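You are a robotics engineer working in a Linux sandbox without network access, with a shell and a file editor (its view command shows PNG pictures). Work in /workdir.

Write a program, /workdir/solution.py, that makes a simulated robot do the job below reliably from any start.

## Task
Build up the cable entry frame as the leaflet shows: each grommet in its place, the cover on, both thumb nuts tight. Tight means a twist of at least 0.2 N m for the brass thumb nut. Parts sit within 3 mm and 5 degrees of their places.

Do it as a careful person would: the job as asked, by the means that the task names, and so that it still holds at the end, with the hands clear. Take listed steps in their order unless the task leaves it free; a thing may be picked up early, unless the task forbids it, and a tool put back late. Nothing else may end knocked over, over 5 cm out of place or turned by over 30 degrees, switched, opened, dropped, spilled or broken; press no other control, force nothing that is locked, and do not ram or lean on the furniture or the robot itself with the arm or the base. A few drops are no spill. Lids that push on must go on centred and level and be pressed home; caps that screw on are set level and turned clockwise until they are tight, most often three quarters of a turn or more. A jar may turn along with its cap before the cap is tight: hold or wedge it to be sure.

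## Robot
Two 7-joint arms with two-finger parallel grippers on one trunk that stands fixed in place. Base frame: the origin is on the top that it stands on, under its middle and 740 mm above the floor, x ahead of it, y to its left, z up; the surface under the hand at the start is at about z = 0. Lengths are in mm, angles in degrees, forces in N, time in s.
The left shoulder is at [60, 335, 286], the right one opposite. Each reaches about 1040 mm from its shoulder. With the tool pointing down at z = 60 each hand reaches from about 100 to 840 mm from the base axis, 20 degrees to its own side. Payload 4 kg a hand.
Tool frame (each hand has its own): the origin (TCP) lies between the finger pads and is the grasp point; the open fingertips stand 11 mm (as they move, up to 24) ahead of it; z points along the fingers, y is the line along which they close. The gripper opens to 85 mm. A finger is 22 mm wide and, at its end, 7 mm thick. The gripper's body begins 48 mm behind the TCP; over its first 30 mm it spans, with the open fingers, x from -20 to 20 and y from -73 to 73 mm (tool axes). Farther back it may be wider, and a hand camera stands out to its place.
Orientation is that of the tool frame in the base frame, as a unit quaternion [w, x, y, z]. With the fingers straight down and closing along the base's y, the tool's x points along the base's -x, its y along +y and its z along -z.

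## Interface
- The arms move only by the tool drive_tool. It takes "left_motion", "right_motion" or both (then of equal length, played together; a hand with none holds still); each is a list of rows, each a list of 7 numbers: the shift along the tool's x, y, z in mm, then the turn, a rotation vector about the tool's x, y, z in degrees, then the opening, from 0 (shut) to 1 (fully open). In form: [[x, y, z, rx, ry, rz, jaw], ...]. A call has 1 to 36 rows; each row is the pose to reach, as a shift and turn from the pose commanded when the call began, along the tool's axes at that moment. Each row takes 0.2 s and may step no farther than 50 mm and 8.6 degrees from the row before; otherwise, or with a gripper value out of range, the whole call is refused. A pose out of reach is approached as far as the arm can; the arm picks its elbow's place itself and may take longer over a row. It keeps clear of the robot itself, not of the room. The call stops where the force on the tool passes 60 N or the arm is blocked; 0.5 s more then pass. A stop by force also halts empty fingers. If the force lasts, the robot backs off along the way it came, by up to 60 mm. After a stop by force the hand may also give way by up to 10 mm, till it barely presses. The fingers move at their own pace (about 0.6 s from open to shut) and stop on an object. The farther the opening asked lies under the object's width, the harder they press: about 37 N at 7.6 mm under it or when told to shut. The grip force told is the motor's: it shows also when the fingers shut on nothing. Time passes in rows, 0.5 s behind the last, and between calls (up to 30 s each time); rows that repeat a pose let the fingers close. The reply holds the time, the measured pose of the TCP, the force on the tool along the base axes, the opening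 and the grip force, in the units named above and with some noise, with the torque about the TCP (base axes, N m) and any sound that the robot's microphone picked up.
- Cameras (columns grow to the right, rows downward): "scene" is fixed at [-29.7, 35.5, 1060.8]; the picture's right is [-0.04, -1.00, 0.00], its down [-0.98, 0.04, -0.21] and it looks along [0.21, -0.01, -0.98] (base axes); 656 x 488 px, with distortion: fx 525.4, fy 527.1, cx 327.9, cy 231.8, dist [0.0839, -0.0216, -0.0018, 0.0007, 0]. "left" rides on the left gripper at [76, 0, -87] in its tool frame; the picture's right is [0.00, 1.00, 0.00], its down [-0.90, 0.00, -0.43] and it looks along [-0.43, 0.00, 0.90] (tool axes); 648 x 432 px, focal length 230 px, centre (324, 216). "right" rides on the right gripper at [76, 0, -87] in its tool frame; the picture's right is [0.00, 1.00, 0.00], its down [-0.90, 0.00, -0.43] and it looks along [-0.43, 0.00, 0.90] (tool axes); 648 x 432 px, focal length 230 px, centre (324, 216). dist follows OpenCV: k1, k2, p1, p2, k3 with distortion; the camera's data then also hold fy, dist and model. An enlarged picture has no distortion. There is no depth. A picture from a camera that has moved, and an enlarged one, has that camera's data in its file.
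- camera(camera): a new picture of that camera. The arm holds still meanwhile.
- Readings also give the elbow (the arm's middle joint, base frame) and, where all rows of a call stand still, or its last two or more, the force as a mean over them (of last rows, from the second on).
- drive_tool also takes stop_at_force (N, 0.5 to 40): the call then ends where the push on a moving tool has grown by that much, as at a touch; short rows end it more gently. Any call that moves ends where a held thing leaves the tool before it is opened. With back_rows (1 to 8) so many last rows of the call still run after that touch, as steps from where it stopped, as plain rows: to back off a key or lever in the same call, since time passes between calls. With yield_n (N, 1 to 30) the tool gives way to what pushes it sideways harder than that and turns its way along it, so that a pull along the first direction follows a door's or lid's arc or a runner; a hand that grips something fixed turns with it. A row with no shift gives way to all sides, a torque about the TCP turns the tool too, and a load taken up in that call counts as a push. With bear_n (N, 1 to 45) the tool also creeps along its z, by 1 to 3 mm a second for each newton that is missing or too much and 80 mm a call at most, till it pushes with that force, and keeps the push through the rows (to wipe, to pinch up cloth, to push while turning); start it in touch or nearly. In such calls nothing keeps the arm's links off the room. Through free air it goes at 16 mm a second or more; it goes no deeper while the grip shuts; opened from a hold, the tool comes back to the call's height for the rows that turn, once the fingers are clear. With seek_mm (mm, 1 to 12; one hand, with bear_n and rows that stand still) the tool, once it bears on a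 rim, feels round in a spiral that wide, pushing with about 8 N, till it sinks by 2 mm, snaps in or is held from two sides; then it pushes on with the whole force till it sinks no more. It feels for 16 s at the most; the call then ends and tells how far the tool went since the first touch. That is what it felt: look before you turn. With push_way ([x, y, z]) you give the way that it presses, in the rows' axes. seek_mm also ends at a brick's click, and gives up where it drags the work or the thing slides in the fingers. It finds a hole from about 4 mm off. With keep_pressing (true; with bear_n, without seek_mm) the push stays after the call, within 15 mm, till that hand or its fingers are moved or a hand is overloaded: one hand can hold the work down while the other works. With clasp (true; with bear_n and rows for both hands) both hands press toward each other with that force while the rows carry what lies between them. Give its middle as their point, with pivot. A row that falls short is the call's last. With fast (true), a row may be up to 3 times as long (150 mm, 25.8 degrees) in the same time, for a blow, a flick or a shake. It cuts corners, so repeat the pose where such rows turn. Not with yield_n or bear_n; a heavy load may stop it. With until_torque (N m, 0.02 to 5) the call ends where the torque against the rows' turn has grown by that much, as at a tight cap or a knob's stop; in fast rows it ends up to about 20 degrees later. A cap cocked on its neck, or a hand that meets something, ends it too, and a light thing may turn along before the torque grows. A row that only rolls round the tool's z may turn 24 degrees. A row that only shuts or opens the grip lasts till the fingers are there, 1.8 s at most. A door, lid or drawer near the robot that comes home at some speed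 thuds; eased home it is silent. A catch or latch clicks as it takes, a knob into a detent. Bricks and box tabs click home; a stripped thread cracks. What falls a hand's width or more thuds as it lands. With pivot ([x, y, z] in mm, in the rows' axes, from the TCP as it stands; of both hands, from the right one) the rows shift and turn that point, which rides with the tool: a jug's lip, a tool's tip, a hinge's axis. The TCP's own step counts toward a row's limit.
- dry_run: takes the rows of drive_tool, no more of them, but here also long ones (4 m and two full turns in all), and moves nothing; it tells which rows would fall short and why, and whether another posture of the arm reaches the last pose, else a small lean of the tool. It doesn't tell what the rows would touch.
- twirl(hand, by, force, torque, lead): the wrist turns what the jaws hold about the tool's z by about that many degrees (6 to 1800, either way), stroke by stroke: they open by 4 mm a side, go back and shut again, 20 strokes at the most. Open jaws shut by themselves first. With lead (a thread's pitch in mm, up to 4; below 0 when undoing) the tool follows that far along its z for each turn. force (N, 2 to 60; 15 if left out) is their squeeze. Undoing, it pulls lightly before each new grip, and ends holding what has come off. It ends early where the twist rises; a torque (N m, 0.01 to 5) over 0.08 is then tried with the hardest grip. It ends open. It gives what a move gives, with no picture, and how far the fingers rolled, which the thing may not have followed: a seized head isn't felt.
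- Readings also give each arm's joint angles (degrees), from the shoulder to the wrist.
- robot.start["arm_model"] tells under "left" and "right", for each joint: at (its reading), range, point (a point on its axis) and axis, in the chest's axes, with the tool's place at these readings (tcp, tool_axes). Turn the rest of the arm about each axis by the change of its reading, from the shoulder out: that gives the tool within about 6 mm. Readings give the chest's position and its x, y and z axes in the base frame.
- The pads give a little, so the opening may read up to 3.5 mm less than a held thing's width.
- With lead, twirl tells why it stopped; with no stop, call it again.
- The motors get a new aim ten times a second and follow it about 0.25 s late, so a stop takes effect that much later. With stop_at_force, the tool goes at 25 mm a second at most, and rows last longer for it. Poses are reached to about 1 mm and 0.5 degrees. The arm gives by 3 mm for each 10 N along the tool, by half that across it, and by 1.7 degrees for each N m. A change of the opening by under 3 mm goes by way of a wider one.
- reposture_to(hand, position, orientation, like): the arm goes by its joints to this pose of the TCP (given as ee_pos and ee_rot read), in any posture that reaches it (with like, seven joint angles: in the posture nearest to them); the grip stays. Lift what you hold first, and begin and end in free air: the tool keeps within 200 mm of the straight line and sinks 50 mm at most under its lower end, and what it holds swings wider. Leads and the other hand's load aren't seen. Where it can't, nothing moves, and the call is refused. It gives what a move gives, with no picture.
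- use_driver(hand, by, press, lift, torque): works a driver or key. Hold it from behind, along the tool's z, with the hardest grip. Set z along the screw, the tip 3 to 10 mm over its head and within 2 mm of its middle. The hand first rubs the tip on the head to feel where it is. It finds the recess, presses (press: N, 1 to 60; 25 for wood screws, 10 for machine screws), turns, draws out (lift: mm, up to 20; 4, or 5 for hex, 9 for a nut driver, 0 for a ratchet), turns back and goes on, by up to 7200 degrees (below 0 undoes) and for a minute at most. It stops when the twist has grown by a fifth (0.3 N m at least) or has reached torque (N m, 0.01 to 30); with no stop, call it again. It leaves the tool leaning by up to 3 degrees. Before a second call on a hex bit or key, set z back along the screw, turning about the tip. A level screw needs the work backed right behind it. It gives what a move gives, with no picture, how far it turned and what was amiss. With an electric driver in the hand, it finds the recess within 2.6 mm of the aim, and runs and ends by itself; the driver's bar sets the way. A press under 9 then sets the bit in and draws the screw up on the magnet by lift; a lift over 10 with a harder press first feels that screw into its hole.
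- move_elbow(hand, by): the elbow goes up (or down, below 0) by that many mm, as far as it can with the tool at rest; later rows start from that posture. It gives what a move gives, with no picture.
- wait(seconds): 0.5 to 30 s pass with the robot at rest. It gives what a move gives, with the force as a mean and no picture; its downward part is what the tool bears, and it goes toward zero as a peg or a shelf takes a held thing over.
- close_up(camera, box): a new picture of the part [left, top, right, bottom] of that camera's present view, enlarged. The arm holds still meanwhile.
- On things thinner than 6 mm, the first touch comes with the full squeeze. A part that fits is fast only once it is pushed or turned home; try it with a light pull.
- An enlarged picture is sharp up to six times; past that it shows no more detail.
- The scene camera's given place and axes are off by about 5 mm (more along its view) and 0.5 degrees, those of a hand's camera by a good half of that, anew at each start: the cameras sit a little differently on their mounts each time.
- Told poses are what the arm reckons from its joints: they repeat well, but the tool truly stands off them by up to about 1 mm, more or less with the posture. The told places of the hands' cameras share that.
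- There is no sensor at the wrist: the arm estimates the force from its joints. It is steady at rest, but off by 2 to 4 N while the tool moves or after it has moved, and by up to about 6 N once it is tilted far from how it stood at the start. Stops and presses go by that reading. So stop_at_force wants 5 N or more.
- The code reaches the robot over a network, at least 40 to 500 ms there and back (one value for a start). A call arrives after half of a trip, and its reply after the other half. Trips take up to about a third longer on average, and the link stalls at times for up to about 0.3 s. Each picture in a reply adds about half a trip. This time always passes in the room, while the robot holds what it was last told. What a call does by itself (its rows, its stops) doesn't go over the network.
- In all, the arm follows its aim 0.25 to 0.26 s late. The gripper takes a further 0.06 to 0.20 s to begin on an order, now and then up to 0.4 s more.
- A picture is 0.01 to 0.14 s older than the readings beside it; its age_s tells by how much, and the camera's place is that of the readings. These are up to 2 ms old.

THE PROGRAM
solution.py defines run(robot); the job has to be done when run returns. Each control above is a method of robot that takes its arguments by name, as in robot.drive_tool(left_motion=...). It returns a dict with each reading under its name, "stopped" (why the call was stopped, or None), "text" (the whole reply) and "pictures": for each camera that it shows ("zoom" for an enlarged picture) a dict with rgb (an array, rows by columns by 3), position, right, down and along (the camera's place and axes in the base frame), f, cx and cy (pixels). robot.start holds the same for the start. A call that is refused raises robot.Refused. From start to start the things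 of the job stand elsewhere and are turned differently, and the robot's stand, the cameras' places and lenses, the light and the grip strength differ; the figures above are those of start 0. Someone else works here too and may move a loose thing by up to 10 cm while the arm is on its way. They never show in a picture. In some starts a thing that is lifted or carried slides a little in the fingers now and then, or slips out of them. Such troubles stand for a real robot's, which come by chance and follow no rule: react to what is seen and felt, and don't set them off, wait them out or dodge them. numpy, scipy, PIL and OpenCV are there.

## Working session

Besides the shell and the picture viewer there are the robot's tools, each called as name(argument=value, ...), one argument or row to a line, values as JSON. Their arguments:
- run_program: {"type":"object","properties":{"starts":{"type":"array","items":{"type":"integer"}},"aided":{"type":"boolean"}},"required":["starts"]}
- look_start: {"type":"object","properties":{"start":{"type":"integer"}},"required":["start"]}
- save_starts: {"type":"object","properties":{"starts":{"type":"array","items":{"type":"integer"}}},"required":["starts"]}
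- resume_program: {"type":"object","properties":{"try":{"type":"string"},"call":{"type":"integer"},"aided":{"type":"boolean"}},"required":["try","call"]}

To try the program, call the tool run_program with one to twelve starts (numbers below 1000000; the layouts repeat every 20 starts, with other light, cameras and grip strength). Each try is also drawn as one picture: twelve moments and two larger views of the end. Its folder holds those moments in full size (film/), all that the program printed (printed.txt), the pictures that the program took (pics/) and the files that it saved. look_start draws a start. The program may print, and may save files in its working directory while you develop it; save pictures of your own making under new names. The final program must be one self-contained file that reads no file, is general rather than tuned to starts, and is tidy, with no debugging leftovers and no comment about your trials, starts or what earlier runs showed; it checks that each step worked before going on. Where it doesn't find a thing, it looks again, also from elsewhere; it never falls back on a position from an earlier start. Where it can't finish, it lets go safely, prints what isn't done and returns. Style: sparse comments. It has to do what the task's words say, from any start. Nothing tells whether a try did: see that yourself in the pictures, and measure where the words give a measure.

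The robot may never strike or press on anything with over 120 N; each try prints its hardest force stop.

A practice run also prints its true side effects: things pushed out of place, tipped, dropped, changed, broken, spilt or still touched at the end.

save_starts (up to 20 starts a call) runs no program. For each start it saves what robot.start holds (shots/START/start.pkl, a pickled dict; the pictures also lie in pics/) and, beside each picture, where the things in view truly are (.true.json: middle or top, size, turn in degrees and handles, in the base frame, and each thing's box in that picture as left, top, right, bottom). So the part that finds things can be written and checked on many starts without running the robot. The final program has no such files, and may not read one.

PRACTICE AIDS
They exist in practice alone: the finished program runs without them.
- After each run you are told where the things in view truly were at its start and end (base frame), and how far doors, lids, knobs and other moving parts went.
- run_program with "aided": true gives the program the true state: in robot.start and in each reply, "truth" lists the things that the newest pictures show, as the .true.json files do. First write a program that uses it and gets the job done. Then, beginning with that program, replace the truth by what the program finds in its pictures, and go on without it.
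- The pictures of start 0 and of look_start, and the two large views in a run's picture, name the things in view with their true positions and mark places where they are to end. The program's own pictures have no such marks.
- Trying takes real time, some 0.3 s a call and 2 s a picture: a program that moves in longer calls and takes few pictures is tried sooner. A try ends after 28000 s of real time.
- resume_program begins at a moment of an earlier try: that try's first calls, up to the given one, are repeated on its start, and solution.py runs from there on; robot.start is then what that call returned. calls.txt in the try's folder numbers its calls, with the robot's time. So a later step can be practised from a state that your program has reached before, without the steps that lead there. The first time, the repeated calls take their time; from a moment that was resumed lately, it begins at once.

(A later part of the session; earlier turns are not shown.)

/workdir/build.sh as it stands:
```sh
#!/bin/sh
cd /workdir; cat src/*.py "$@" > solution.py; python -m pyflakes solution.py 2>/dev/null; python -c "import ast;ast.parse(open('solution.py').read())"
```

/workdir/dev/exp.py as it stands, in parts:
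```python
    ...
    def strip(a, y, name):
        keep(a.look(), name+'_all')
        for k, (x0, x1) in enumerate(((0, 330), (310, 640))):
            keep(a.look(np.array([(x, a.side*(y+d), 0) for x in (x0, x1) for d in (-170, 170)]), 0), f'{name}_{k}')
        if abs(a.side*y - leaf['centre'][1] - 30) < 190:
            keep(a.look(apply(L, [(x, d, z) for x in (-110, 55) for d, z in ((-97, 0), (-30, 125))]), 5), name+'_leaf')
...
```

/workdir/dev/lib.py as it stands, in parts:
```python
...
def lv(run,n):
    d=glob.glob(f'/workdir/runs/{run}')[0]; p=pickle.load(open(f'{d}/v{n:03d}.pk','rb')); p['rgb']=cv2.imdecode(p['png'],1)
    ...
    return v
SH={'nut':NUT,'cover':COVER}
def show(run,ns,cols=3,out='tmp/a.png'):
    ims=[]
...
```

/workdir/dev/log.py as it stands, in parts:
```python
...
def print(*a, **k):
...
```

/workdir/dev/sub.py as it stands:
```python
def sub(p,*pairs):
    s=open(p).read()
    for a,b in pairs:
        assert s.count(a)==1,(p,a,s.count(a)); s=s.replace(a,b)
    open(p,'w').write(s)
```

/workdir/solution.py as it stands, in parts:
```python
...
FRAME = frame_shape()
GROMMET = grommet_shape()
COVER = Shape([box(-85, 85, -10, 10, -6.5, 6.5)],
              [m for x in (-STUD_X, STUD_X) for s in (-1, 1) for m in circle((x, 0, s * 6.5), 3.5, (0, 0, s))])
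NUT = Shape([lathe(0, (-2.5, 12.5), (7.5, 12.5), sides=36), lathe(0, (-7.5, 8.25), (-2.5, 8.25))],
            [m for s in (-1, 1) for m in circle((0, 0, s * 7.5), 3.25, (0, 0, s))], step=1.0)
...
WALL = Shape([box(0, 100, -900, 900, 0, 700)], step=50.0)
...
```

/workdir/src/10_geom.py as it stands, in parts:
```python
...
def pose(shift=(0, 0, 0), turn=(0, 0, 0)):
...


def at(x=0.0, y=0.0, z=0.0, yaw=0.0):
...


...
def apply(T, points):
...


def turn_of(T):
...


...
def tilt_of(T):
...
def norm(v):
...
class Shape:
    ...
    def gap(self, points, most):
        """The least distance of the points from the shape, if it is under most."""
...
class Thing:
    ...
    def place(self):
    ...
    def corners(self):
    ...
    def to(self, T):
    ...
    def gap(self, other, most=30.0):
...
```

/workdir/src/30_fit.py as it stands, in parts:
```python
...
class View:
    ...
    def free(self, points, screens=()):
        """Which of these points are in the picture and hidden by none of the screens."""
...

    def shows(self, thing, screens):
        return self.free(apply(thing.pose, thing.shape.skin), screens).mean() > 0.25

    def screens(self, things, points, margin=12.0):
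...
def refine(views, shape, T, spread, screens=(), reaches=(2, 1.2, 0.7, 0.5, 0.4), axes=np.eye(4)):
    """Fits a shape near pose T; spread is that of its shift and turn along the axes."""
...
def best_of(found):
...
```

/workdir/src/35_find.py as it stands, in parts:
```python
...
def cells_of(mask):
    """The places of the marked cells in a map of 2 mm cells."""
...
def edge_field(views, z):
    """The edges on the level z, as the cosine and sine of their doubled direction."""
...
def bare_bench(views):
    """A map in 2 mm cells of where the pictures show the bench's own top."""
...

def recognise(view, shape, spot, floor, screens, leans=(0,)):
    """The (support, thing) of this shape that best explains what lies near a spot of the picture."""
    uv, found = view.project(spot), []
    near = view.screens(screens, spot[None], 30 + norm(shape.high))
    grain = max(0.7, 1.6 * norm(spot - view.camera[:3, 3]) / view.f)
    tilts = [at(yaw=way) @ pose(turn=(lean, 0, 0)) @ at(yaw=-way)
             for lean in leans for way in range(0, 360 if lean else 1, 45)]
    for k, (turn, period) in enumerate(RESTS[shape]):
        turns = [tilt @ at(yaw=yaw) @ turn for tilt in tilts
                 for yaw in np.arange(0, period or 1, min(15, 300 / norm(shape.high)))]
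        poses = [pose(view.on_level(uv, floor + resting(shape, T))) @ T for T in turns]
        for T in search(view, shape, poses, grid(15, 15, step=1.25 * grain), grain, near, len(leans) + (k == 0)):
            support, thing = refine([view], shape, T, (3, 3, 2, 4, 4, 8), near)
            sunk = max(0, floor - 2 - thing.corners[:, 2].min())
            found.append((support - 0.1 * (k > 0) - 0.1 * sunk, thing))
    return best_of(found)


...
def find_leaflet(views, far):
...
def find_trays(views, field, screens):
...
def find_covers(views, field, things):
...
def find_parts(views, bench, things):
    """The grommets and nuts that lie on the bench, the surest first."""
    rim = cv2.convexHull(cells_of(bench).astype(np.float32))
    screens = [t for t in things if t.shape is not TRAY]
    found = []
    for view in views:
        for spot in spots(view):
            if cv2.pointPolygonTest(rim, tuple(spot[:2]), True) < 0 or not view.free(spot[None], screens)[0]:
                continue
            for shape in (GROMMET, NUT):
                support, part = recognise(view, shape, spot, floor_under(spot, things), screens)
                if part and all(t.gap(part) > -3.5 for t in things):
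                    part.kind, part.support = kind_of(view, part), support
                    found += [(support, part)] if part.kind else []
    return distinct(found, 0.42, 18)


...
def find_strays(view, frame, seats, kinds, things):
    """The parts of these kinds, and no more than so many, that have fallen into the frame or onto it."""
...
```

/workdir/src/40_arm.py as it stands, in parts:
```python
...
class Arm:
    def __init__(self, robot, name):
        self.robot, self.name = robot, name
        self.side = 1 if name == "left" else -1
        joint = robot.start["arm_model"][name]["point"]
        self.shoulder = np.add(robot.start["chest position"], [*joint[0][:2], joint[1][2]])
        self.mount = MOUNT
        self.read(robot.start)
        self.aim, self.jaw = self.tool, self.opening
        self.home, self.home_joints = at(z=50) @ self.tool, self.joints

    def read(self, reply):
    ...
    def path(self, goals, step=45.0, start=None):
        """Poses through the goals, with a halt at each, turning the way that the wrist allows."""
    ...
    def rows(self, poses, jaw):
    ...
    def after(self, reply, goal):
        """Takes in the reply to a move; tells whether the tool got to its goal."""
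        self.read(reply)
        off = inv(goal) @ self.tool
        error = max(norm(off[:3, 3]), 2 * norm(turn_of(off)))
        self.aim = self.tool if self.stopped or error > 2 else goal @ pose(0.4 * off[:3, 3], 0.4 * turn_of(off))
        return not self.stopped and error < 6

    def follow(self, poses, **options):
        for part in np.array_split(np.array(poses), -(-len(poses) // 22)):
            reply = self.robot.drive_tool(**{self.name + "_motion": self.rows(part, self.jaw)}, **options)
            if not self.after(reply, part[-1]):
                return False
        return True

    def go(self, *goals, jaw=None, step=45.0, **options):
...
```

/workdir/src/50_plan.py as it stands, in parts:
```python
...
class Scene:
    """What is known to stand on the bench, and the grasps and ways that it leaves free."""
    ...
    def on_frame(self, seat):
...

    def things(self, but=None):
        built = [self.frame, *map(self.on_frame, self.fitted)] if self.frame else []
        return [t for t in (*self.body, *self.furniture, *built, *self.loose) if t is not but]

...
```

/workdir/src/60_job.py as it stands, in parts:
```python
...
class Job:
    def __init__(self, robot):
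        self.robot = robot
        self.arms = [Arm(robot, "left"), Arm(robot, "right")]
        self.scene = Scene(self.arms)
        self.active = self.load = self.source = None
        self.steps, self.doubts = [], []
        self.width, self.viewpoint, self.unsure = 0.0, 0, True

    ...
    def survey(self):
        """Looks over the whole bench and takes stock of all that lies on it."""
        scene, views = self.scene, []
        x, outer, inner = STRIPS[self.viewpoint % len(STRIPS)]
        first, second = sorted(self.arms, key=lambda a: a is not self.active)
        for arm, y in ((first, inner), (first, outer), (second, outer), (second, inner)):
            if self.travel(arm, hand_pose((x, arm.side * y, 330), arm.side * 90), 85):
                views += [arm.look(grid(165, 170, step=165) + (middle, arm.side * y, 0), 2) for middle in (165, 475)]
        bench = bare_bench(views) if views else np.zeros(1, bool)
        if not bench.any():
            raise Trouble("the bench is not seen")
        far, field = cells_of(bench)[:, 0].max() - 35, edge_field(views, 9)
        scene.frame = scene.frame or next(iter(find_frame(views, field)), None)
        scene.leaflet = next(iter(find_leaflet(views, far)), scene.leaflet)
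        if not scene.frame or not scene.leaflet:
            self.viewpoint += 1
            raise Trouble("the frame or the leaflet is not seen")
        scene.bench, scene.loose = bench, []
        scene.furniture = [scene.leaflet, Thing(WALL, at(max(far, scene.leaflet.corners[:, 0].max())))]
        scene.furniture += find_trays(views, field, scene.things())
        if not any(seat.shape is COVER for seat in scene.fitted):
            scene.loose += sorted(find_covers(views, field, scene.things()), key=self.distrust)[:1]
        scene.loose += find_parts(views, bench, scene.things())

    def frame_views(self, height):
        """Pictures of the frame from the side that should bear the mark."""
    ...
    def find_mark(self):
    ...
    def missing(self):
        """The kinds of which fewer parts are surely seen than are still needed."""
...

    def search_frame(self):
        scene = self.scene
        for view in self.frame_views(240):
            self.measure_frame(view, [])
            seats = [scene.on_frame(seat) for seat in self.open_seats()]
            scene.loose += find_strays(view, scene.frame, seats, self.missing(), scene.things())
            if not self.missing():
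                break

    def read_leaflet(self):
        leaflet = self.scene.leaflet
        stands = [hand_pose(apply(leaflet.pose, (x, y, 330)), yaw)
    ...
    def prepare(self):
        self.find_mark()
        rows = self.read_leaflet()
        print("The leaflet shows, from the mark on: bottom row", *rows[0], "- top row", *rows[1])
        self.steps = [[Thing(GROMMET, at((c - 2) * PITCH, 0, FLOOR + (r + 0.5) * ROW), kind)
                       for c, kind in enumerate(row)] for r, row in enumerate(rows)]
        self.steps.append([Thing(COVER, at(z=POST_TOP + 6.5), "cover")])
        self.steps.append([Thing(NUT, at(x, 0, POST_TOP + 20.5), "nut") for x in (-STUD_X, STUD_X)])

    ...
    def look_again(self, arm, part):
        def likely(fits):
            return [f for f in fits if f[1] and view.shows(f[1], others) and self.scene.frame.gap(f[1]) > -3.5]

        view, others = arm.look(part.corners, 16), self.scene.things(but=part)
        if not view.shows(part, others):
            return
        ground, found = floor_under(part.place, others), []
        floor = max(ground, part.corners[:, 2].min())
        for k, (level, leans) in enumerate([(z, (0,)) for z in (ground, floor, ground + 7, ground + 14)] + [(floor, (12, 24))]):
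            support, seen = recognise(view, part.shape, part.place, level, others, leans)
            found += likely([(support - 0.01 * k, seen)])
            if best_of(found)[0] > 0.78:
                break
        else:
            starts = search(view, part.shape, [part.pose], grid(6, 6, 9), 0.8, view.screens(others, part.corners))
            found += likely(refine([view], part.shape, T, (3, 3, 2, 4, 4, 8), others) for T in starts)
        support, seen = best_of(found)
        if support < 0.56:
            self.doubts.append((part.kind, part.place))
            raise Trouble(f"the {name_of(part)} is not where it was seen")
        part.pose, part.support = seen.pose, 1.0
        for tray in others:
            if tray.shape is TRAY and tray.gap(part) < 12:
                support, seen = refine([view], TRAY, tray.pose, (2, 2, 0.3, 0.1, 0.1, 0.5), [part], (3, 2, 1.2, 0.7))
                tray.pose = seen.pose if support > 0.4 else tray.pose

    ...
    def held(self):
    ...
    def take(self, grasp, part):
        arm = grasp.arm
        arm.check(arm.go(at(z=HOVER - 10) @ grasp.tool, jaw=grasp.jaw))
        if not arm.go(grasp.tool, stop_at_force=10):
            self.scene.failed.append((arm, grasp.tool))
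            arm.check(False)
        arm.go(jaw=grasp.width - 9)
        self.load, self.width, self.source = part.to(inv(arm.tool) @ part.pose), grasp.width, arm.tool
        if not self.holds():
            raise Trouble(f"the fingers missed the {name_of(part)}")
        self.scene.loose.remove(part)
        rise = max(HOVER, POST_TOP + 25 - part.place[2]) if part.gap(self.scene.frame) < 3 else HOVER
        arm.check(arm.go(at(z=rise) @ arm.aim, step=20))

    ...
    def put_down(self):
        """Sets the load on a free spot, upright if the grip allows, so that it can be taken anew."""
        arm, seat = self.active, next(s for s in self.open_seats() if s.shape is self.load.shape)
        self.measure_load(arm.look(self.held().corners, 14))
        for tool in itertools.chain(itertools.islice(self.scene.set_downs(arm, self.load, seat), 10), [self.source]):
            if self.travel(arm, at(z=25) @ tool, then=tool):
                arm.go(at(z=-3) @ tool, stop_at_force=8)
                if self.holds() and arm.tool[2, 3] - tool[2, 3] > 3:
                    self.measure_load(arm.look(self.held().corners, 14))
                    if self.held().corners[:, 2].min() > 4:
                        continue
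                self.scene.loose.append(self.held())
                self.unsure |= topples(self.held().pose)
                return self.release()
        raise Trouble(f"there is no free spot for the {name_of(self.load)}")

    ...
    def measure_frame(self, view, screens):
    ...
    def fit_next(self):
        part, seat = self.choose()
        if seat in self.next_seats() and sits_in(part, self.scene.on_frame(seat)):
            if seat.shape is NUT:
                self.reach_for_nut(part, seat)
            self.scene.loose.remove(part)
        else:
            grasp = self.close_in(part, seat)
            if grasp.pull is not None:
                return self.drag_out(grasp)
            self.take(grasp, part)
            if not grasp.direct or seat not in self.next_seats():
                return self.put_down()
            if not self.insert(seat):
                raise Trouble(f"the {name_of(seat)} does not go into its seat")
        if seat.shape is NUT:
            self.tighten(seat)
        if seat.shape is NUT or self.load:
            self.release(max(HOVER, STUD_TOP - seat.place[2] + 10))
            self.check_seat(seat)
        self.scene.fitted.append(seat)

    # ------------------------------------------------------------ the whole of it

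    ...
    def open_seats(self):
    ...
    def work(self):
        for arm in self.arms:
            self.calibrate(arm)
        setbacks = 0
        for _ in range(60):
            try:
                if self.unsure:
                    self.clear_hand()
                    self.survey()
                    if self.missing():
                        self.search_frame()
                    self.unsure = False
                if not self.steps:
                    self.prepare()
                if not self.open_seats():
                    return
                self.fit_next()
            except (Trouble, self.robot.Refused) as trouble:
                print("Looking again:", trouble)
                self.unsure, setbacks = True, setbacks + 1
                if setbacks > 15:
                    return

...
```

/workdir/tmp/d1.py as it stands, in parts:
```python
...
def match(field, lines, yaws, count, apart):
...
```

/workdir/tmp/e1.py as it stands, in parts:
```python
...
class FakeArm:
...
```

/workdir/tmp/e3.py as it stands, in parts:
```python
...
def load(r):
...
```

```bash
cd /workdir; cp -r src bak/src_020; cat > tmp/ed.py <<'E'
exec(open('dev/sub.py').read())
sub('src/35_find.py',
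('''def recognise(view, shape, spot, floor, screens, leans=(0,)):''',
'''def weigh(support, part, floor):
    """Rates a fit by how the part lies; a nut on its head also passes for an upright one, but not the reverse."""
    overturned = part.shape is NUT and part.pose[2, 2] < -0.7
    sunk = max(0, floor - 2 - part.corners[:, 2].min())
    return support + 0.12 * overturned - 0.1 * (tilt_of(part.pose) > 45) - 0.1 * sunk, part


def recognise(view, shape, spot, floor, screens, leans=(0,)):'''),
('''            support, thing = refine([view], shape, T, (3, 3, 2, 4, 4, 8), near)
            sunk = max(0, floor - 2 - thing.corners[:, 2].min())
            found.append((support - 0.1 * (k > 0) - 0.1 * sunk, thing))
''','''            found.append(weigh(*refine([view], shape, T, (3, 3, 2, 4, 4, 8), near), floor))
'''),
('''                if part and all(t.gap(part) > -3.5 for t in things):
''','''                if part and view.shows(part, screens, 0.4) and all(t.gap(part) > -3.5 for t in things):
'''))
sub('src/30_fit.py',
('''    def shows(self, thing, screens):
        return self.free(apply(thing.pose, thing.shape.skin), screens).mean() > 0.25
''','''    def shows(self, thing, screens, share=0.25):
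        return self.free(apply(thing.pose, thing.shape.skin), screens).mean() > share
'''))
sub('src/60_job.py',
('''found += likely(refine([view], part.shape, T, (3, 3, 2, 4, 4, 8), others) for T in starts)''',
 '''found += likely(weigh(*refine([view], part.shape, T, (3, 3, 2, 4, 4, 8), others), ground) for T in starts)'''),
('''        self.steps, self.doubts = [], []
''','''        self.steps, self.doubts, self.sightings, self.astray = [], [], [], set()
'''),
('''    def search_frame(self):
        scene = self.scene
        for view in self.frame_views(240):
            self.measure_frame(view, [])
            seats = [scene.on_frame(seat) for seat in self.open_seats()]
            scene.loose += find_strays(view, scene.frame, seats, self.missing(), scene.things())
            if not self.missing():
                break
''','''    def search_frame(self):
        """Looks in the frame and on it for parts that are missing or have slipped from the fingers."""
        scene, kinds = self.scene, self.missing() | Counter(self.astray)
        for view in self.frame_views(240):
            self.measure_frame(view, [])
            seats = [scene.on_frame(seat) for seat in self.open_seats()]
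            scene.loose += find_strays(view, scene.frame, seats, kinds, scene.things())
            kinds = self.missing()
            if not kinds:
                break
'''),
('''        self.find_mark()
        rows''','''        self.find_mark()
        self.sightings = [self.scene.frame.pose]
        rows'''),
('''        self.scene.loose.remove(part)
        rise =''','''        self.scene.loose.remove(part)
        self.astray.add(part.kind)
        rise ='''),
('''                self.scene.loose.append(self.held())
''','''                self.scene.loose.append(self.held())
                self.astray.discard(self.load.kind)
'''),
('''        self.scene.fitted.append(seat)
''','''        self.scene.fitted.append(seat)
        self.astray.discard(seat.kind)
'''),
('''                    if self.missing():
                        self.search_frame()''','''                    if self.missing() or self.astray:
                        self.search_frame()'''),
('''        scene = self.scene
        screens = screens + [scene.on_frame(seat) for seat in scene.fitted]
        found = [refine([view], FRAME, scene.frame.pose @ at(x), (1.2, 1.2, 0.6, 0.1, 0.1, 0.15), screens)
                 for x in (0, -3, 3)]
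        support, frame = best_of((support - 0.05 * (k > 0), frame) for k, (support, frame) in enumerate(found))
        scene.frame = frame if support > 0.4 else scene.frame
''','''        """Places the frame as this picture shows it, near where it has mostly been seen."""
        scene, usual = self.scene, np.median(self.sightings, axis=0)
        scene.frame = Thing(FRAME, pose(usual[:3, 3], turn_of(usual)))
        screens = screens + [scene.on_frame(seat) for seat in scene.fitted if seat.shape is not COVER]
        shape, starts = (COVERED_FRAME, (0,)) if scene.covered() else (FRAME, (0, -3, 3))
        found = [refine([view], shape, scene.frame.pose @ at(x), (1.2, 1.2, 0.6, 0.1, 0.1, 0.15), screens)
                 for x in starts]
        weight = 0.003 * min(10, len(self.sightings))
        support, seen = best_of((s - weight * norm(t.place - scene.frame.place) ** 2, t) for s, t in found)
        if support > 0.4:
            scene.frame = scene.frame.to(seen.pose)
            self.sightings.append(seen.pose)
'''),
('''        if not any(seat.shape is COVER for seat in scene.fitted):
''','''        if not scene.covered():
'''))
sub('src/50_plan.py',
('''    def things(self, but=None):''','''    def covered(self):
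        return any(seat.shape is COVER for seat in self.fitted)

    def things(self, but=None):'''))
E
python tmp/ed.py; ./build.sh dev/log.py dev/drop.py; W=260 tmp/L 020_start65 890 940 a | tail -32
```

```text
 893.8 200 = look_again <nut [227.4 -21.7 7.4] yaw0.2 z[-0.0, 0.0, 1.0] s1.00>
 893.8 200 = plan (0.78, <grasp right [[227.4 -21.7 28.8] h-45.0 [-0. 0.1]] w25 j39 direct=True>)
 893.8 200 > take (<grasp right [[227.4 -21.7 28.8] h-45.0 [-0. 0.1]] w25 j39 direct=True>, <nut [227.4 -21.7 7.4] yaw0.2 z[-0.0, 0.0, 1.0] s1.00>)
 897.0 200 = follow right 2 [[227.2 -21.4 63.8] h-44.9 [ 0. -0.1]] err[-0.2 0.3 -0. ] F[0.2, 0.8, -0.2] Tz0.0 o39.7 g0.0 q[67, 29, 8, 123, -8, 28, 82] 
 899.7 200 = follow right 2 [[227.5 -22.3 29. ] h-44.9 [ 0. -0.1]] err[ 0.1 -0.6 0.2] F[-2.0, 1.1, 0.0] Tz-0.1 o39.7 g0.0 q[66, 34, 6, 125, -9, 21, 83] 
 901.4 200 = follow right 2 [[227.6 -22.2 29.1] h-44.9 [ 0. -0.1]] err[ 0.1 -0.3 0.2] F[-2.2, 0.4, -0.2] Tz-0.04 o25.2 g23.3 q[66, 34, 6, 125, -9, 21, 82] 
 903.2 200 = follow right 4 [[227.2 -21.8 74.4] h-44.9 [ 0. -0.1]] err[-0.3 0.2 0.4] F[-0.9, -0.2, -1.5] Tz0.03 o25.2 g23.3 q[67, 28, 7, 123, -7, 30, 80] 
 903.2 200 > insert (<nut [-75. 0. 99.] yaw0.0 z[0.0, 0.0, 1.0] s1.00>)
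 907.2 200 = follow right 13 [[308.4 11.2 152.5] h5.3 [0.2 0.2]] err[ 0.5 -0.3 -0.9] F[-1.0, 0.1, -1.3] Tz-0.11 o25.2 g23.0 q[52, 26, -1, 105, 0, 50, 131] 
 907.2 200 look 93 right f920
 907.2 200 = in_hand 0.97
 907.2 200 = measure_load [ 1.3 0. 20.5] lean [-2. -0.]
 909.9 200 = follow right 2 [[307.9 11.8 139.1] h5.2 [ 0.3 -1.5]] err[-0.1 0.1 -0.1] F[-0.4, -0.4, -0.6] Tz0.05 o25.2 g22.7 q[54, 26, -1, 107, 2, 46, 129] 
 911.3 200 = follow right 2 [[308.6 11.5 129.6] h5.3 [ 0.3 -2. ]] err[ 0.6 -0.2 -0.6] F[-0.9, 1.2, -0.7] Tz0.05 o25.2 g23.5 q[54, 27, -1, 108, 2, 44, 129] 
 912.9 200 = follow right 2 [[307.4 11.2 131. ] h5.3 [ 0.3 -2. ]] err[-0.6 -0.5 0.8] F[-0.2, 0.8, -2.2] Tz-0.03 o25.2 g23.3 q[54, 27, -1, 108, 2, 44, 129] 
 914.2 200 = follow right 2 [[308.3 12.5 129.9] h5.3 [-0.2 -1.5]] err[ 0.3 0.8 -0.3] F[-0.1, 0.4, 0.1] Tz0.05 o25.2 g22.9 q[54, 28, -1, 107, 2, 45, 129] 
 915.6 200 = follow right 2 [[307.7 11.1 130.8] h5.3 [ 0.3 -2. ]] err[-0.3 -0.6 0.6] F[-0.5, 0.0, -1.7] Tz0.12 o25.2 g23.1 q[54, 27, -1, 108, 2, 44, 129] 
 917.0 200 = follow right 2 [[308.4 12.5 129.3] h5.3 [ 0.3 -2. ]] err[ 0.4 0.8 -0.9] F[-0.8, -0.1, -1.5] Tz0.1 o25.2 g23.2 q[54, 27, -1, 108, 2, 44, 129] 
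 918.5 200 = follow right 2 [[308.6 12.7 127.2] h5.3 [ 0.3 -2. ]] err[0.6 1. 4.6] F[-0.2, -0.4, 0.2] Tz0.09 o25.2 g23.8 q[54, 27, -1, 108, 2, 44, 128] FAILED stopped in row 2 (right hand): the force on the tool changed by as much as was asked; the 
 927.1 200 = follow right 33 [[309.7 15.1 126.2] h115.0 [-0.1 -2.1]] err[1.9 1.7 0.9] F[4.8, 7.6, 0.8] Tz0.07 o25.2 g23.5 q[94, 41, 64, 108, -46, 60, -74] 
 928.5 200 = follow right 2 [[309.7 15.1 126.2] h115.0 [-0.2 -2. ]] err[ 0. 0. -5.] F[7.9, 10.3, -11.3] Tz0.11 o25.2 g22.9 q[94, 41, 64, 108, -46, 60, -74] 
 928.5 200 = start_thread True
 928.5 200 = insert True
 928.5 200 > tighten (<nut [-75. 0. 99.] yaw0.0 z[0.0, 0.0, 1.0] s1.00>)
 930.5 200 = follow right 2 [[309.8 15.2 126.2] h115.0 [-0.2 -2. ]] err[0.1 0.1 0. ] F[-1.2, 0.3, -0.7] Tz0.07 o36.5 g0.1 q[94, 41, 64, 108, -46, 60, -74] 
 935.0 200 = follow right 12 [[305.5 10.6 129.4] h11.4 [1.9 1. ]] err[-4.2 -4.5 3.2] F[-1.0, 0.4, -1.7] Tz-0.02 o36.5 g0.1 q[9, 57, -81, 106, 59, 72, 84] FAILED 
 935.0 200 PRINT Looking again: the right hand stopped: it fell short of its goal
 935.0 200 > clear_hand ()
 935.0 200 > release (65.00)
 936.7 200 = follow right 2 [[305.5 10.8 129.5] h11.1 [1.8 1. ]] err[0. 0.2 0.1] F[-1.2, -0.2, -0.8] Tz0.09 o45.5 g0.1 q[9, 57, -81, 106, 59, 72, 84] 
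 938.5 200 = follow right 4 [[305.7 10.7 194.5] h11.1 [1.5 1.2]] err[-0.1 0.5 0.1] F[0.0, 0.6, -2.0] Tz-0.14 o45.5 g0.2 q[8, 52, -86, 100, 51, 79, 89] 
 938.5 200 > survey ()
```

```bash
cd /workdir; grep -n "fell short" runs/020_start66/log.txt runs/019*/log.txt runs/013*/log.txt | cut -c1-200; grep -h "FAILED" runs/020_start66/log.txt | grep -v "push on\|twist\|torque" | cut -c1-260
```

```text
runs/020_start66/log.txt:853: 897.2   260 PRINT Looking again: the right hand stopped: it fell short of its goal
runs/019_start64/log.txt:777: 835.3   227 PRINT Looking again: the right hand stopped: it fell short of its goal
runs/019_start64/log.txt:782: 837.5   227 PRINT Looking again: the right hand stopped: it fell short of its goal
runs/019_start64/log.txt:787: 840.1   227 PRINT Looking again: the right hand stopped: it fell short of its goal
runs/019_start64/log.txt:792: 842.3   227 PRINT Looking again: the right hand stopped: it fell short of its goal
runs/019_start64/log.txt:797: 844.7   227 PRINT Looking again: the right hand stopped: it fell short of its goal
runs/019_start64/log.txt:802: 846.9   227 PRINT Looking again: the right hand stopped: it fell short of its goal
runs/019_start64/log.txt:807: 848.8   227 PRINT Looking again: the right hand stopped: it fell short of its goal
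runs/019_start64/log.txt:812: 850.9   227 PRINT Looking again: the right hand stopped: it fell short of its goal
runs/019_start64/log.txt:817: 852.8   227 PRINT Looking again: the right hand stopped: it fell short of its goal
runs/019_start64/log.txt:822: 854.8   227 PRINT Looking again: the right hand stopped: it fell short of its goal
runs/019_start64/log.txt:827: 856.8   227 PRINT Looking again: the right hand stopped: it fell short of its goal
runs/019_start64/log.txt:832: 858.8   227 PRINT Looking again: the right hand stopped: it fell short of its goal
runs/019_start64/log.txt:837: 860.8   227 PRINT Looking again: the right hand stopped: it fell short of its goal
runs/019_start64/log.txt:842: 862.8   227 PRINT The hands are not clear: the right hand stopped: it fell short of its goal
runs/013_start25/log.txt:1025: 911.5   251 PRINT Looking again: the left hand stopped: it fell short of its goal
runs/013_start25/log.txt:1032: 915.4   251 PRINT Looking again: the left hand stopped: it fell short of its goal
runs/013_start25/log.txt:1095: 969.0   265 PRINT Looking again: the right hand stopped: it fell short of its goal
runs/013_start25/log.txt:1102: 972.9   265 PRINT Looking again: the right hand stopped: it fell short of its goal
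runs/013_start34/log.txt:651: 943.8    82 PRINT Looking again: the left hand stopped: it fell short of its goal
runs/013_start38/log.txt:619: 590.5    66 PRINT Looking again: the right hand stopped: it fell short of its goal
runs/013_start38/log.txt:730: 684.8    82 PRINT Looking again: the right hand stopped: it fell short of its goal
 245.9    98   = follow right 3 [[260.2  14.6  64.2] h-89.8 [-0.1 -0.2]] err[-0.5  0.3  3.5] F[0.6, -0.8, 2.5] Tz0.02 o19.9 g24.3 q[-97, -38, -141, 113, -36, 41, 68] FAILED stopped in row 3 (right hand): the force on the tool changed by as much as was asked; t
 343.5   108   = follow left 2 [[347.4  51.8  33.9] h168.9 [-0.2 -0. ]] err[-0.5 -0.2  4.2] F[0.7, -0.4, 0.7] Tz0.03 o25.3 g26.0 q[31, 39, -18, 114, 24, 30, -55] FAILED stopped in row 2 (left hand): the force on the tool changed by as much as was asked; the c 
 417.7   114   = follow right 2 [[260.6  40.1  86.7] h-90.1 [-0.3 -0.2]] err[1.3 0.  4.4] F[0.8, -2.3, 2.4] Tz0.05 o19.9 g22.6 q[30, 43, -49, 108, 42, 50, -10] FAILED stopped in row 2 (right hand): the force on the tool changed by as much as was asked; the  
 511.3   163   = follow right 2 [[350.6 119.2  34.7] h-91.9 [  0.2 -15. ]] err[-0.   0.1  3.8] F[0.0, -2.8, 3.1] Tz0.11 o19.9 g25.2 q[-96, -68, -122, 68, -43, 79, 58] FAILED stopped in row 2 (right hand): the force on the tool changed by as much as was asked; 
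 553.3   168   = follow right 13 [[272.5 111.3 153. ] h14.6 [-0. -0.]] err[-74.1  34.7  95.7] F[0.0, -1.6, 0.5] Tz0.15 o16.3 g0.2 q[-95, -38, -142, 90, -25, 61, 154] FAILED stopped in row 4 (right hand): the held thing left the tool; the commanded pose is now 
 897.2   260   = follow right 30 [[222.5 128.5 330.7] h174.8 [ 0.2 54.6]] err[ 14.3 -23.7 262.2] F[1.0, -2.8, 1.0] Tz0.37 o38.8 g0.1 q[-66, -32, -154, 86, 42, 76, -110] FAILED  
```

```bash
cd /workdir; W=250 tmp/L 020_start66 860 912 a | grep -v "recognise" | tail -22
```

```text
 897.2 260 = follow right 30 [[222.5 128.5 330.7] h174.8 [ 0.2 54.6]] err[ 14.3 -23.7 262.2] F[1.0, -2.8, 1.0] Tz0.37 o38.8 g0.1 q[-66, -32, -154, 86, 42, 76, -110] FAILED 
 897.2 260 PRINT Looking again: the right hand stopped: it fell short of its goal
 897.2 260 > clear_hand ()
 897.2 260 > survey ()
 903.8 260 = follow right 23 [[ 370.1 -100. 329. ] h-90.0 [ 0. -0.]] err[ 0.1 0. -1. ] F[-1.3, -1.7, 1.9] Tz0.03 o84.7 g0.1 q[-107, -16, -127, 89, -13, 81, 71] 
 903.8 260 look 103 right f496
 903.8 260 look 104 right f496
 906.7 260 = follow right 10 [[ 369.3 -400.2 329.2] h-90.2 [ 0. -0.]] err[-0.7 -0.2 -0.8] F[-1.0, -1.5, -1.5] Tz0.09 o85.1 g0.0 q[-134, -6, -111, 100, -6, 78, 114] 
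 906.7 260 look 105 right f496
 906.7 260 look 106 right f496
 906.7 260 > park (right)
 908.1 260 = follow right 2 [[ 369.6 -399.8 356.9] h-90.2 [ 0. -0.]] err[-0.1 0.3 -0.2] F[-0.7, -2.2, -0.2] Tz0.08 o85.1 g0.1 q[-132, -5, -110, 95, -5, 83, 112] 
```

```bash
cd /workdir; W=250 tmp/L 020_start66 800 898 a | grep -v "recognise" | tail -32
```

```text
 839.6 227 = follow left 17 [[205.6 40.4 239.3] h29.9 [-0. -0.1]] err[-0.3 0.5 -0.6] F[0.4, -2.0, -0.6] Tz0.02 o85.1 g0.0 q[113, 9, 58, 114, -9, 61, 98] 
 839.6 227 look 94 left f628
 839.6 227 = over_seat 0.09 h -0.26 <nut [258. -35.7 98.8] yaw-90.1 z[-0.0, 0.0, 1.0] s1.00>
 839.6 230 = find_strays (){'nut': 1}
 839.6 230 PRINT Looking again: nothing is seen of: nut
 839.6 230 > clear_hand ()
 839.6 230 > release (65.00)
 843.4 230 = follow left 2 [[205.5 40.5 239.5] h29.9 [-0. -0.1]] err[-0.3 0.4 -0.1] F[0.4, -2.1, -1.1] Tz0.05 o85.1 g0.2 q[113, 9, 58, 114, -9, 61, 98] 
 844.8 230 = follow left 4 [[205.9 40.4 304.7] h29.9 [-0.1 -0.1]] err[0.3 0.2 0.1] F[0.2, -1.3, -0.9] Tz-0.04 o85.1 g0.1 q[115, 3, 56, 105, -2, 73, 91] 
 844.8 230 > survey ()
 847.7 230 = follow left 11 [[370.2 100. 329.8] h89.8 [ 0. -0.3]] err[ 0.2 0. -0.2] F[-0.1, -1.5, -0.7] Tz0.02 o85.1 g0.2 q[90, 19, 73, 92, -18, 83, 75] 
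 847.7 230 look 95 left f487
 847.7 230 look 96 left f487
 850.6 230 = follow left 10 [[369.6 399.9 329.4] h90.2 [ 0. -0.]] err[-0.4 -0.1 -0.6] F[0.3, -1.7, -1.2] Tz0.08 o85.1 g0.0 q[85, -15, 83, 103, 15, 80, 85] 
 850.6 230 look 97 left f487
 850.6 230 look 98 left f487
 850.6 230 > park (left)
 852.9 230 = follow left 7 [[299.4 519.4 329.6] h90.2 [-0.2 0. ]] err[-0.6 -0.6 -0.4] F[0.0, -1.6, -1.2] Tz0.03 o85.1 g0.0 q[64, -27, 72, 104, 26, 85, 94] 
 855.1 230 = follow right 8 [[ 369.8 -399.5 330.6] h-90.0 [ 0. -0.]] err[-0.2 0.5 0.6] F[-1.3, -1.4, 0.1] Tz0.12 o85.1 g0.1 q[-80, 29, -99, 99, 29, 86, 67] 
 855.1 230 look 99 right f502
 855.1 230 look 100 right f502
 858.2 230 = follow right 11 [[370.4 -99.7 330.5] h-90.0 [ 0. -0.]] err[0.4 0.3 0.5] F[-1.9, -2.4, -0.8] Tz0.12 o85.1 g0.1 q[-12, 24, -72, 89, 23, 84, 29] 
 858.2 230 look 101 right f502
 858.2 230 look 102 right f502
 858.2 257 = survey < [258.3 39.3 -0.1] yaw-90.1 z[-0.0, 0.0, 1.0] s1.00>
 858.2 259 = plan (33.21, <grasp right [[208.2 152.2 23.5] h165.0 [ 0. 60.]] w25 j39 direct=False>)
 858.2 259 = choose (<nut [226.8 147.2 7.4] yaw-0.0 z[-0.0, -0.0, -1.0] s0.90>, <nut [75. 0. 99.] yaw0.0 z[0.0, 0.0, 1.0] s1.00>)
 858.2 260 = plan (33.21, <grasp right [[208.2 152.2 23.5] h165.0 [ 0. 60.]] w25 j39 direct=False>)
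 897.2 260 = follow right 30 [[222.5 128.5 330.7] h174.8 [ 0.2 54.6]] err[ 14.3 -23.7 262.2] F[1.0, -2.8, 1.0] Tz0.37 o38.8 g0.1 q[-66, -32, -154, 86, 42, 76, -110] FAILED 
 897.2 260 PRINT Looking again: the right hand stopped: it fell short of its goal
 897.2 260 > clear_hand ()
 897.2 260 > survey ()
```

```bash
cd /workdir; cat > tmp/ed.py <<'E'
exec(open('dev/sub.py').read())
sub('src/40_arm.py',
('''        error = max(norm(off[:3, 3]), 2 * norm(turn_of(off)))
        self.aim = self.tool if self.stopped or error > 2 else goal @ pose(0.4 * off[:3, 3], 0.4 * turn_of(off))
        return not self.stopped and error < 6

    def follow(self, poses, **options):
        for part in np.array_split(np.array(poses), -(-len(poses) // 22)):
            reply = self.robot.drive_tool(**{self.name + "_motion": self.rows(part, self.jaw)}, **options)
            if not self.after(reply, part[-1]):
                return False
        return True
''','''        self.lag = max(norm(off[:3, 3]), 2 * norm(turn_of(off)))
        self.aim = self.tool if self.stopped or self.lag > 2 else goal @ pose(0.4 * off[:3, 3], 0.4 * turn_of(off))
        return not self.stopped and self.lag < 6

    def drive(self, poses, **options):
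        reply = self.robot.drive_tool(**{self.name + "_motion": self.rows(poses, self.jaw)}, **options)
        return self.after(reply, poses[-1])

    def follow(self, poses, **options):
        for part in np.array_split(np.array(poses), -(-len(poses) // 22)):
            there = self.drive(part, **options)
            if not (there or self.stopped or options) and self.lag < 28:
                there = self.drive(self.path([part[-1]], 20))
            if not there:
                return False
        return True
'''),
('''        self.aim, self.jaw = self.tool, self.opening
        self.home,''','''        self.aim, self.jaw, self.lag = self.tool, self.opening, 0.0
        self.home,'''))
E
python tmp/ed.py; ./build.sh dev/log.py dev/drop.py; cat > tmp/s1.py <<'E'
exec(open('dev/lib.py').read())
show('020_start66',[95,101,102,103],2)
E
python tmp/s1.py; sed -n '/ 858.2   257/,/plan/p' runs/020_start66/log.txt | cut -c1-150; cat runs/020_start66/printed.txt
```

```text
 858.2   257   = survey < [258.3  39.3  -0.1] yaw-90.1 z[-0.0, 0.0, 1.0] s1.00>
      < [546.3 -60.1  -0. ] yaw-83.4 z[-0.0, -0.0, 1.0] s1.00>
      < [666.   0.   0.] yaw0.0 z[0.0, 0.0, 1.0] s1.00>
      < [262.3 274.8  -0.3] yaw90.0 z[0.01, 0.0, 1.0] s1.00>
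      < [ 550.4 -201.3    0. ] yaw6.5 z[0.0, -0.0, 1.0] s1.00>
      <nut [226.8 147.2   7.4] yaw-0.0 z[-0.0, -0.0, -1.0] s0.90>
      <black [63.3 -7.7 11.6] yaw46.8 z[-0.01, -0.01, 1.0] s0.45>
 858.2   259   = plan (33.21, <grasp right [[208.2 152.2  23.5] h165.0 [ 0. 60.]] w25 j39 direct=False>)
The leaflet shows, from the mark on: bottom row grey blue black grey red - top row green red grey blue black
INJECT 132 over grey
Looking again: injected slip
INJECT 436 transit cover
Looking again: injected slip
INJECT 549 low nut
Looking again: injected slip
Looking again: the right hand stopped: stopped in row 4 (right hand): the held thing left the tool; the commanded pose is now the measured one
INJECT 780 wrong nut
Looking again: injected slip
Looking again: nothing is seen of: nut
Looking again: the right hand stopped: it fell short of its goal
Looking again: nothing is seen of: nut
Looking again: nothing is seen of: nut
Looking again: nothing is seen of: nut
Looking again: nothing is seen of: nut
Looking again: nothing is seen of: nut
Looking again: nothing is seen of: nut
Looking again: nothing is seen of: nut
Looking again: nothing is seen of: nut
Looking again: nothing is seen of: nut
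Not done, still to be fitted: nut
t 1451 cpu 557 looks 194 mem 341
```

View /workdir/tmp/a.png

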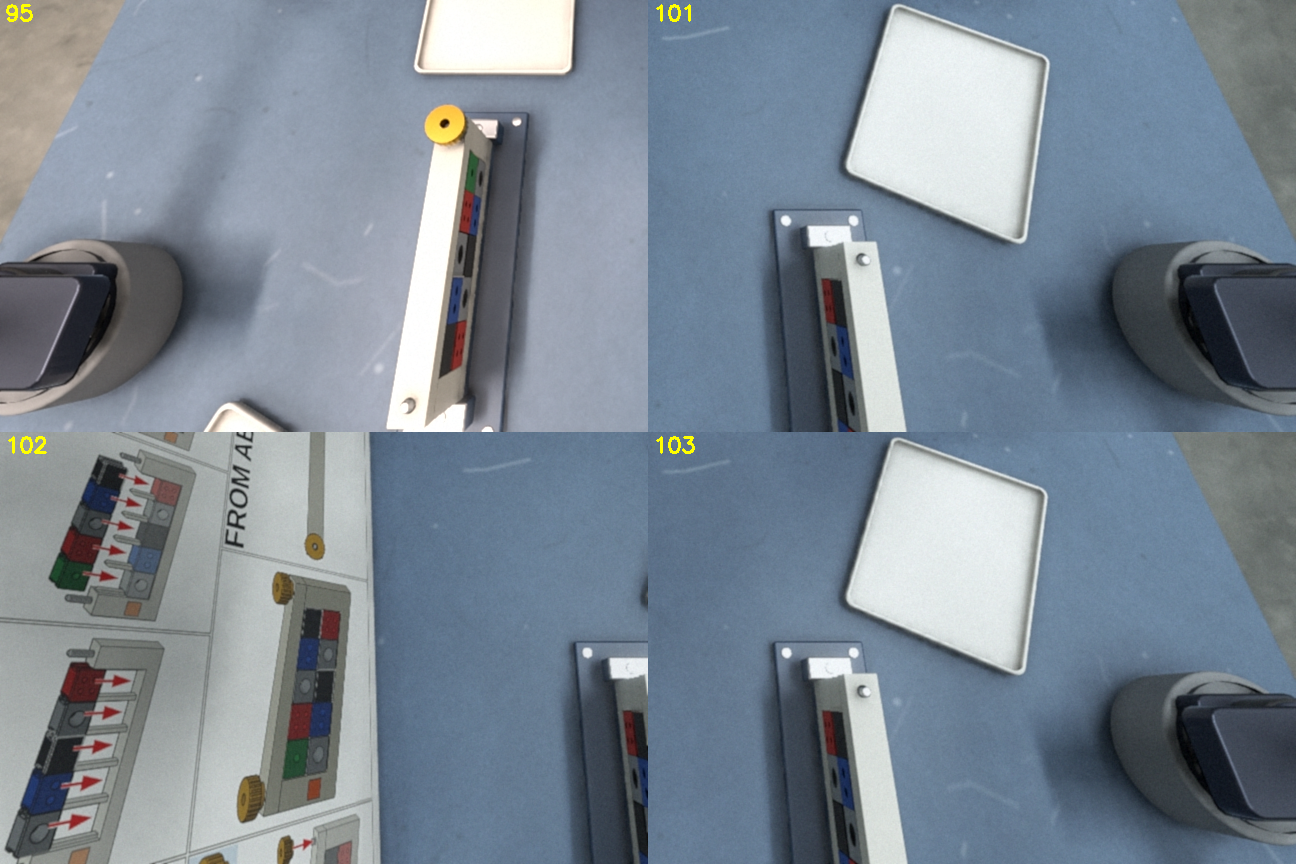

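```bash
cd /workdir; cat tmp/e1.py | head -50; cat tmp/f1.py | head -40
```

```text
exec(open('dev/lib.py').read())
import time,re
class FakeArm:
    def __init__(s,side): s.shoulder=np.array([60,335*side,286.])
def first_survey(run):
    ns=[]; on=False
    for l in open(f'runs/{run}/log.txt'):
        if '> survey' in l: on=True
        elif '= survey' in l: break
        elif on and ' look ' in l: ns.append(int(l.split('look')[1].split()[0]))
    return [lv(run,n) for n in ns]
def survey(views):
    sc=Scene([FakeArm(1),FakeArm(-1)])
    bench=bare_bench(views); far, field = cells_of(bench)[:, 0].max() - 35, edge_field(views, 9)
    sc.frame=find_frame(views,field)[0]; sc.leaflet=find_leaflet(views,far)[0]
    sc.furniture=[sc.leaflet,Thing(WALL, at(max(far, sc.leaflet.corners[:, 0].max())))]
    sc.furniture+=find_trays(views,field,sc.things())
    sc.loose+=find_covers(views,field,sc.things()); sc.loose+=find_parts(views,bench,sc.things()); sc.bench=bench
    return sc
if __name__=='__main__':
  for r in sys.argv[1:]:
    i=int(r.split('start')[-1]); t0=time.process_time()
    vs=first_survey(r) if 'start' in r else sviews(i)
    sc=survey(vs)
    T=[t for t in truth(i%20) if any(k in t['name'] for k in('grommet','thumb nut','cover'))]
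    used=set(); out=[]; errs=[]; sup=[]
    for t in T:
        m=[p for p in sc.loose if norm(p.place[:2]-t['centre'][:2])<12]
        if not m: out.append('MISS '+t['name']); continue
        p=m[0]; used.add(id(p)); errs.append(norm(p.place-t['centre'])); sup.append(p.support)
        if p.kind not in t['name']: out.append(f'KIND {p.kind} for '+t['name'])
        if tilt_of(p.pose)>20 or p.pose[2,2]<0: out.append(f'TILT {p.kind}')
    out+=[f'EXTRA {p.kind} {p.support:.2f} {p.place}' for p in sc.loose if id(p) not in used]
    print(r,len(T),'maxerr %.1f minsup %.2f trays %d cpu %.0f'%(max(errs),min(sup),len(sc.furniture)-2,time.process_time()-t0),out,flush=True)
exec(open('dev/lib.py').read())
import re
def surveys(run):
    out=[]; on=False
    for l in open(f'runs/{run}/log.txt'):
        if '> survey' in l: on=True; out.append([float(l.split()[0]),[]])
        elif '= survey' in l: on=False
        elif on and ' look ' in l: out[-1][1].append(int(l.split('look')[1].split()[0]))
    return out
def crop(v,P,r=30,size=240):
    uv=v.project(np.array(P,float)); s=r*v.f/norm(P-v.camera[:3,3])
    M=np.array([[size/2/s,0,size/2-uv[0]*size/2/s],[0,size/2/s,size/2-uv[1]*size/2/s]])
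    im=np.ascontiguousarray(cv2.warpAffine(v.rgb,M,(size,size),flags=cv2.INTER_CUBIC)[::-1,::-1,::-1]); cv2.putText(im,v.name.split('/')[-1],(5,15),0,.5,(0,255,255),1)
    return im
if __name__=='__main__':
    run=sys.argv[1]; P=np.array(eval(sys.argv[2]),float); S=surveys(run); print(S)
    ims=[]
    for t,ns in S[int(sys.argv[3]):int(sys.argv[4])]:
        for n in ns:
            v=lv(run,n)
            if not v.inside(v.project(P),10): continue
            sp=[s for s in spots(v) if norm(s-P)<20]
            sup,p=recognise(v,GROMMET,sp[0] if sp else P,0,[])
            print(n,'spots',sp,'%.2f'%sup,p.place,p.pose[2,:3],kind_of(v,p)); ims.append(crop(v,P))
    mont(ims,5,'tmp/a.png')
```

```bash
cd /workdir; cat > tmp/h1.py <<'E'
exec(open('tmp/e1.py').read().split("if __name__")[0])
def logged(run):
    out=[]; on=False; res=False
    for l in open(f'runs/{run}/log.txt'):
        if '> survey' in l: on=True; out.append([float(l.split()[0]),[],[]])
        elif '= survey' in l: on=False; res=True
        elif on and ' look ' in l: out[-1][1].append(int(l.split('look')[1].split()[0]))
        elif res and l.strip().startswith('<'):
            m=re.match(r'\s*<(\w*) \[(.*?)\] yaw(\S+) z\[(.*?)\] s([\d.]+)',l)
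            if m[1] and m[1]!='cover': out[-1][2].append((m[1],np.array(m[2].split(),float),float(m[5]),float(m[4].split(',')[2])))
        else: res=False
    return out
for run in sys.argv[1:]:
    S=logged(run)
    for t,ns,old in S[1:7]:
        if not ns: continue
        vs=[lv(run,n) for n in ns]; m=vs[0].meta
        sc=Scene([FakeArm(1),FakeArm(-1)])
        bench=bare_bench(vs); far,field=cells_of(bench)[:,0].max()-35,edge_field(vs,9)
        sc.frame=Thing(FRAME,m['frame']); sc.fitted=[Thing(SH.get(k,GROMMET),T,k) for k,T in m['fitted']]
        lf=find_leaflet(vs,far)
        if not lf: print(run,t,'no leaflet'); continue
        sc.furniture=[lf[0],Thing(WALL,at(max(far,lf[0].corners[:,0].max())))]
        sc.furniture+=find_trays(vs,field,sc.things())
        if not sc.covered(): sc.loose+=find_covers(vs,field,sc.things())[:1]
        new=find_parts(vs,bench,sc.things()); o=[]
        for k,p,s,z in old:
            q=[n for n in new if norm(n.place[:2]-p[:2])<10]
            if not q: o.append(f'LOST {k} {p} {s}')
            elif abs(q[0].pose[2,2]-z)>.5 and (k=='nut' or abs(abs(q[0].pose[2,2])-abs(z))>.5): o.append(f'TURN {k} {p} {z}->{q[0].pose[2,2]:.1f} {s}->{q[0].support:.2f}')
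        o+=[f'NEW {n.kind} {n.place} z{n.pose[2,2]:.1f} {n.support:.2f}' for n in new if all(norm(n.place[:2]-p[:2])>=10 for _,p,_,_ in old)]
        print(run,t,len(new),o,flush=True)
E
export OMP_NUM_THREADS=1 OPENBLAS_NUM_THREADS=1; (timeout 560 python tmp/h1.py 020_start66 020_start64 020_start60 > tmp/o1.txt 2>&1 &) ; timeout 560 python tmp/h1.py 020_start62 020_start63 020_start65 > tmp/o2.txt 2>&1; sleep 5; cat tmp/o1.txt tmp/o2.txt
```

```text
020_start66 136.8 11 []
020_start66 440.9 3 []
020_start66 555.9 2 []
020_start66 785.5 0 []
020_start66 844.8 1 ['LOST nut [226.8 147.2   7.4] 0.9']
020_start66 897.2 1 ['LOST grey [264.5 135.1  18.7] 0.53']
020_start64 93.3 12 []
020_start64 209.9 9 ['LOST grey [315.5 182.6  18.5] 0.74']
020_start64 332.1 8 ['LOST grey [318.   -4.8  17.5] 0.53']
020_start64 423.7 8 []
020_start64 848.0 2 []
020_start64 915.6 2 []
020_start62 298.2 4 []
020_start62 436.3 2 ['LOST grey [314.6  -8.1  17.4] 0.65']
020_start62 540.8 2 []
020_start62 789.5 1 []
020_start63 223.0 12 []
020_start63 466.4 4 []
020_start63 586.8 3 []
020_start63 783.8 1 ['LOST grey [316.4  88.   18.6] 0.6']
020_start63 1056.1 1 []
020_start65 365.7 6 ['LOST black [309.7 -52.   19.5] 0.83', 'LOST grey [ 311.5 -137.3   18.5] 0.54']
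020_start65 568.0 4 ['LOST grey [302.5  34.9  18.5] 0.43']
020_start65 675.6 3 []
020_start65 844.5 2 []
020_start65 938.5 2 []
020_start65 1025.6 2 []
```

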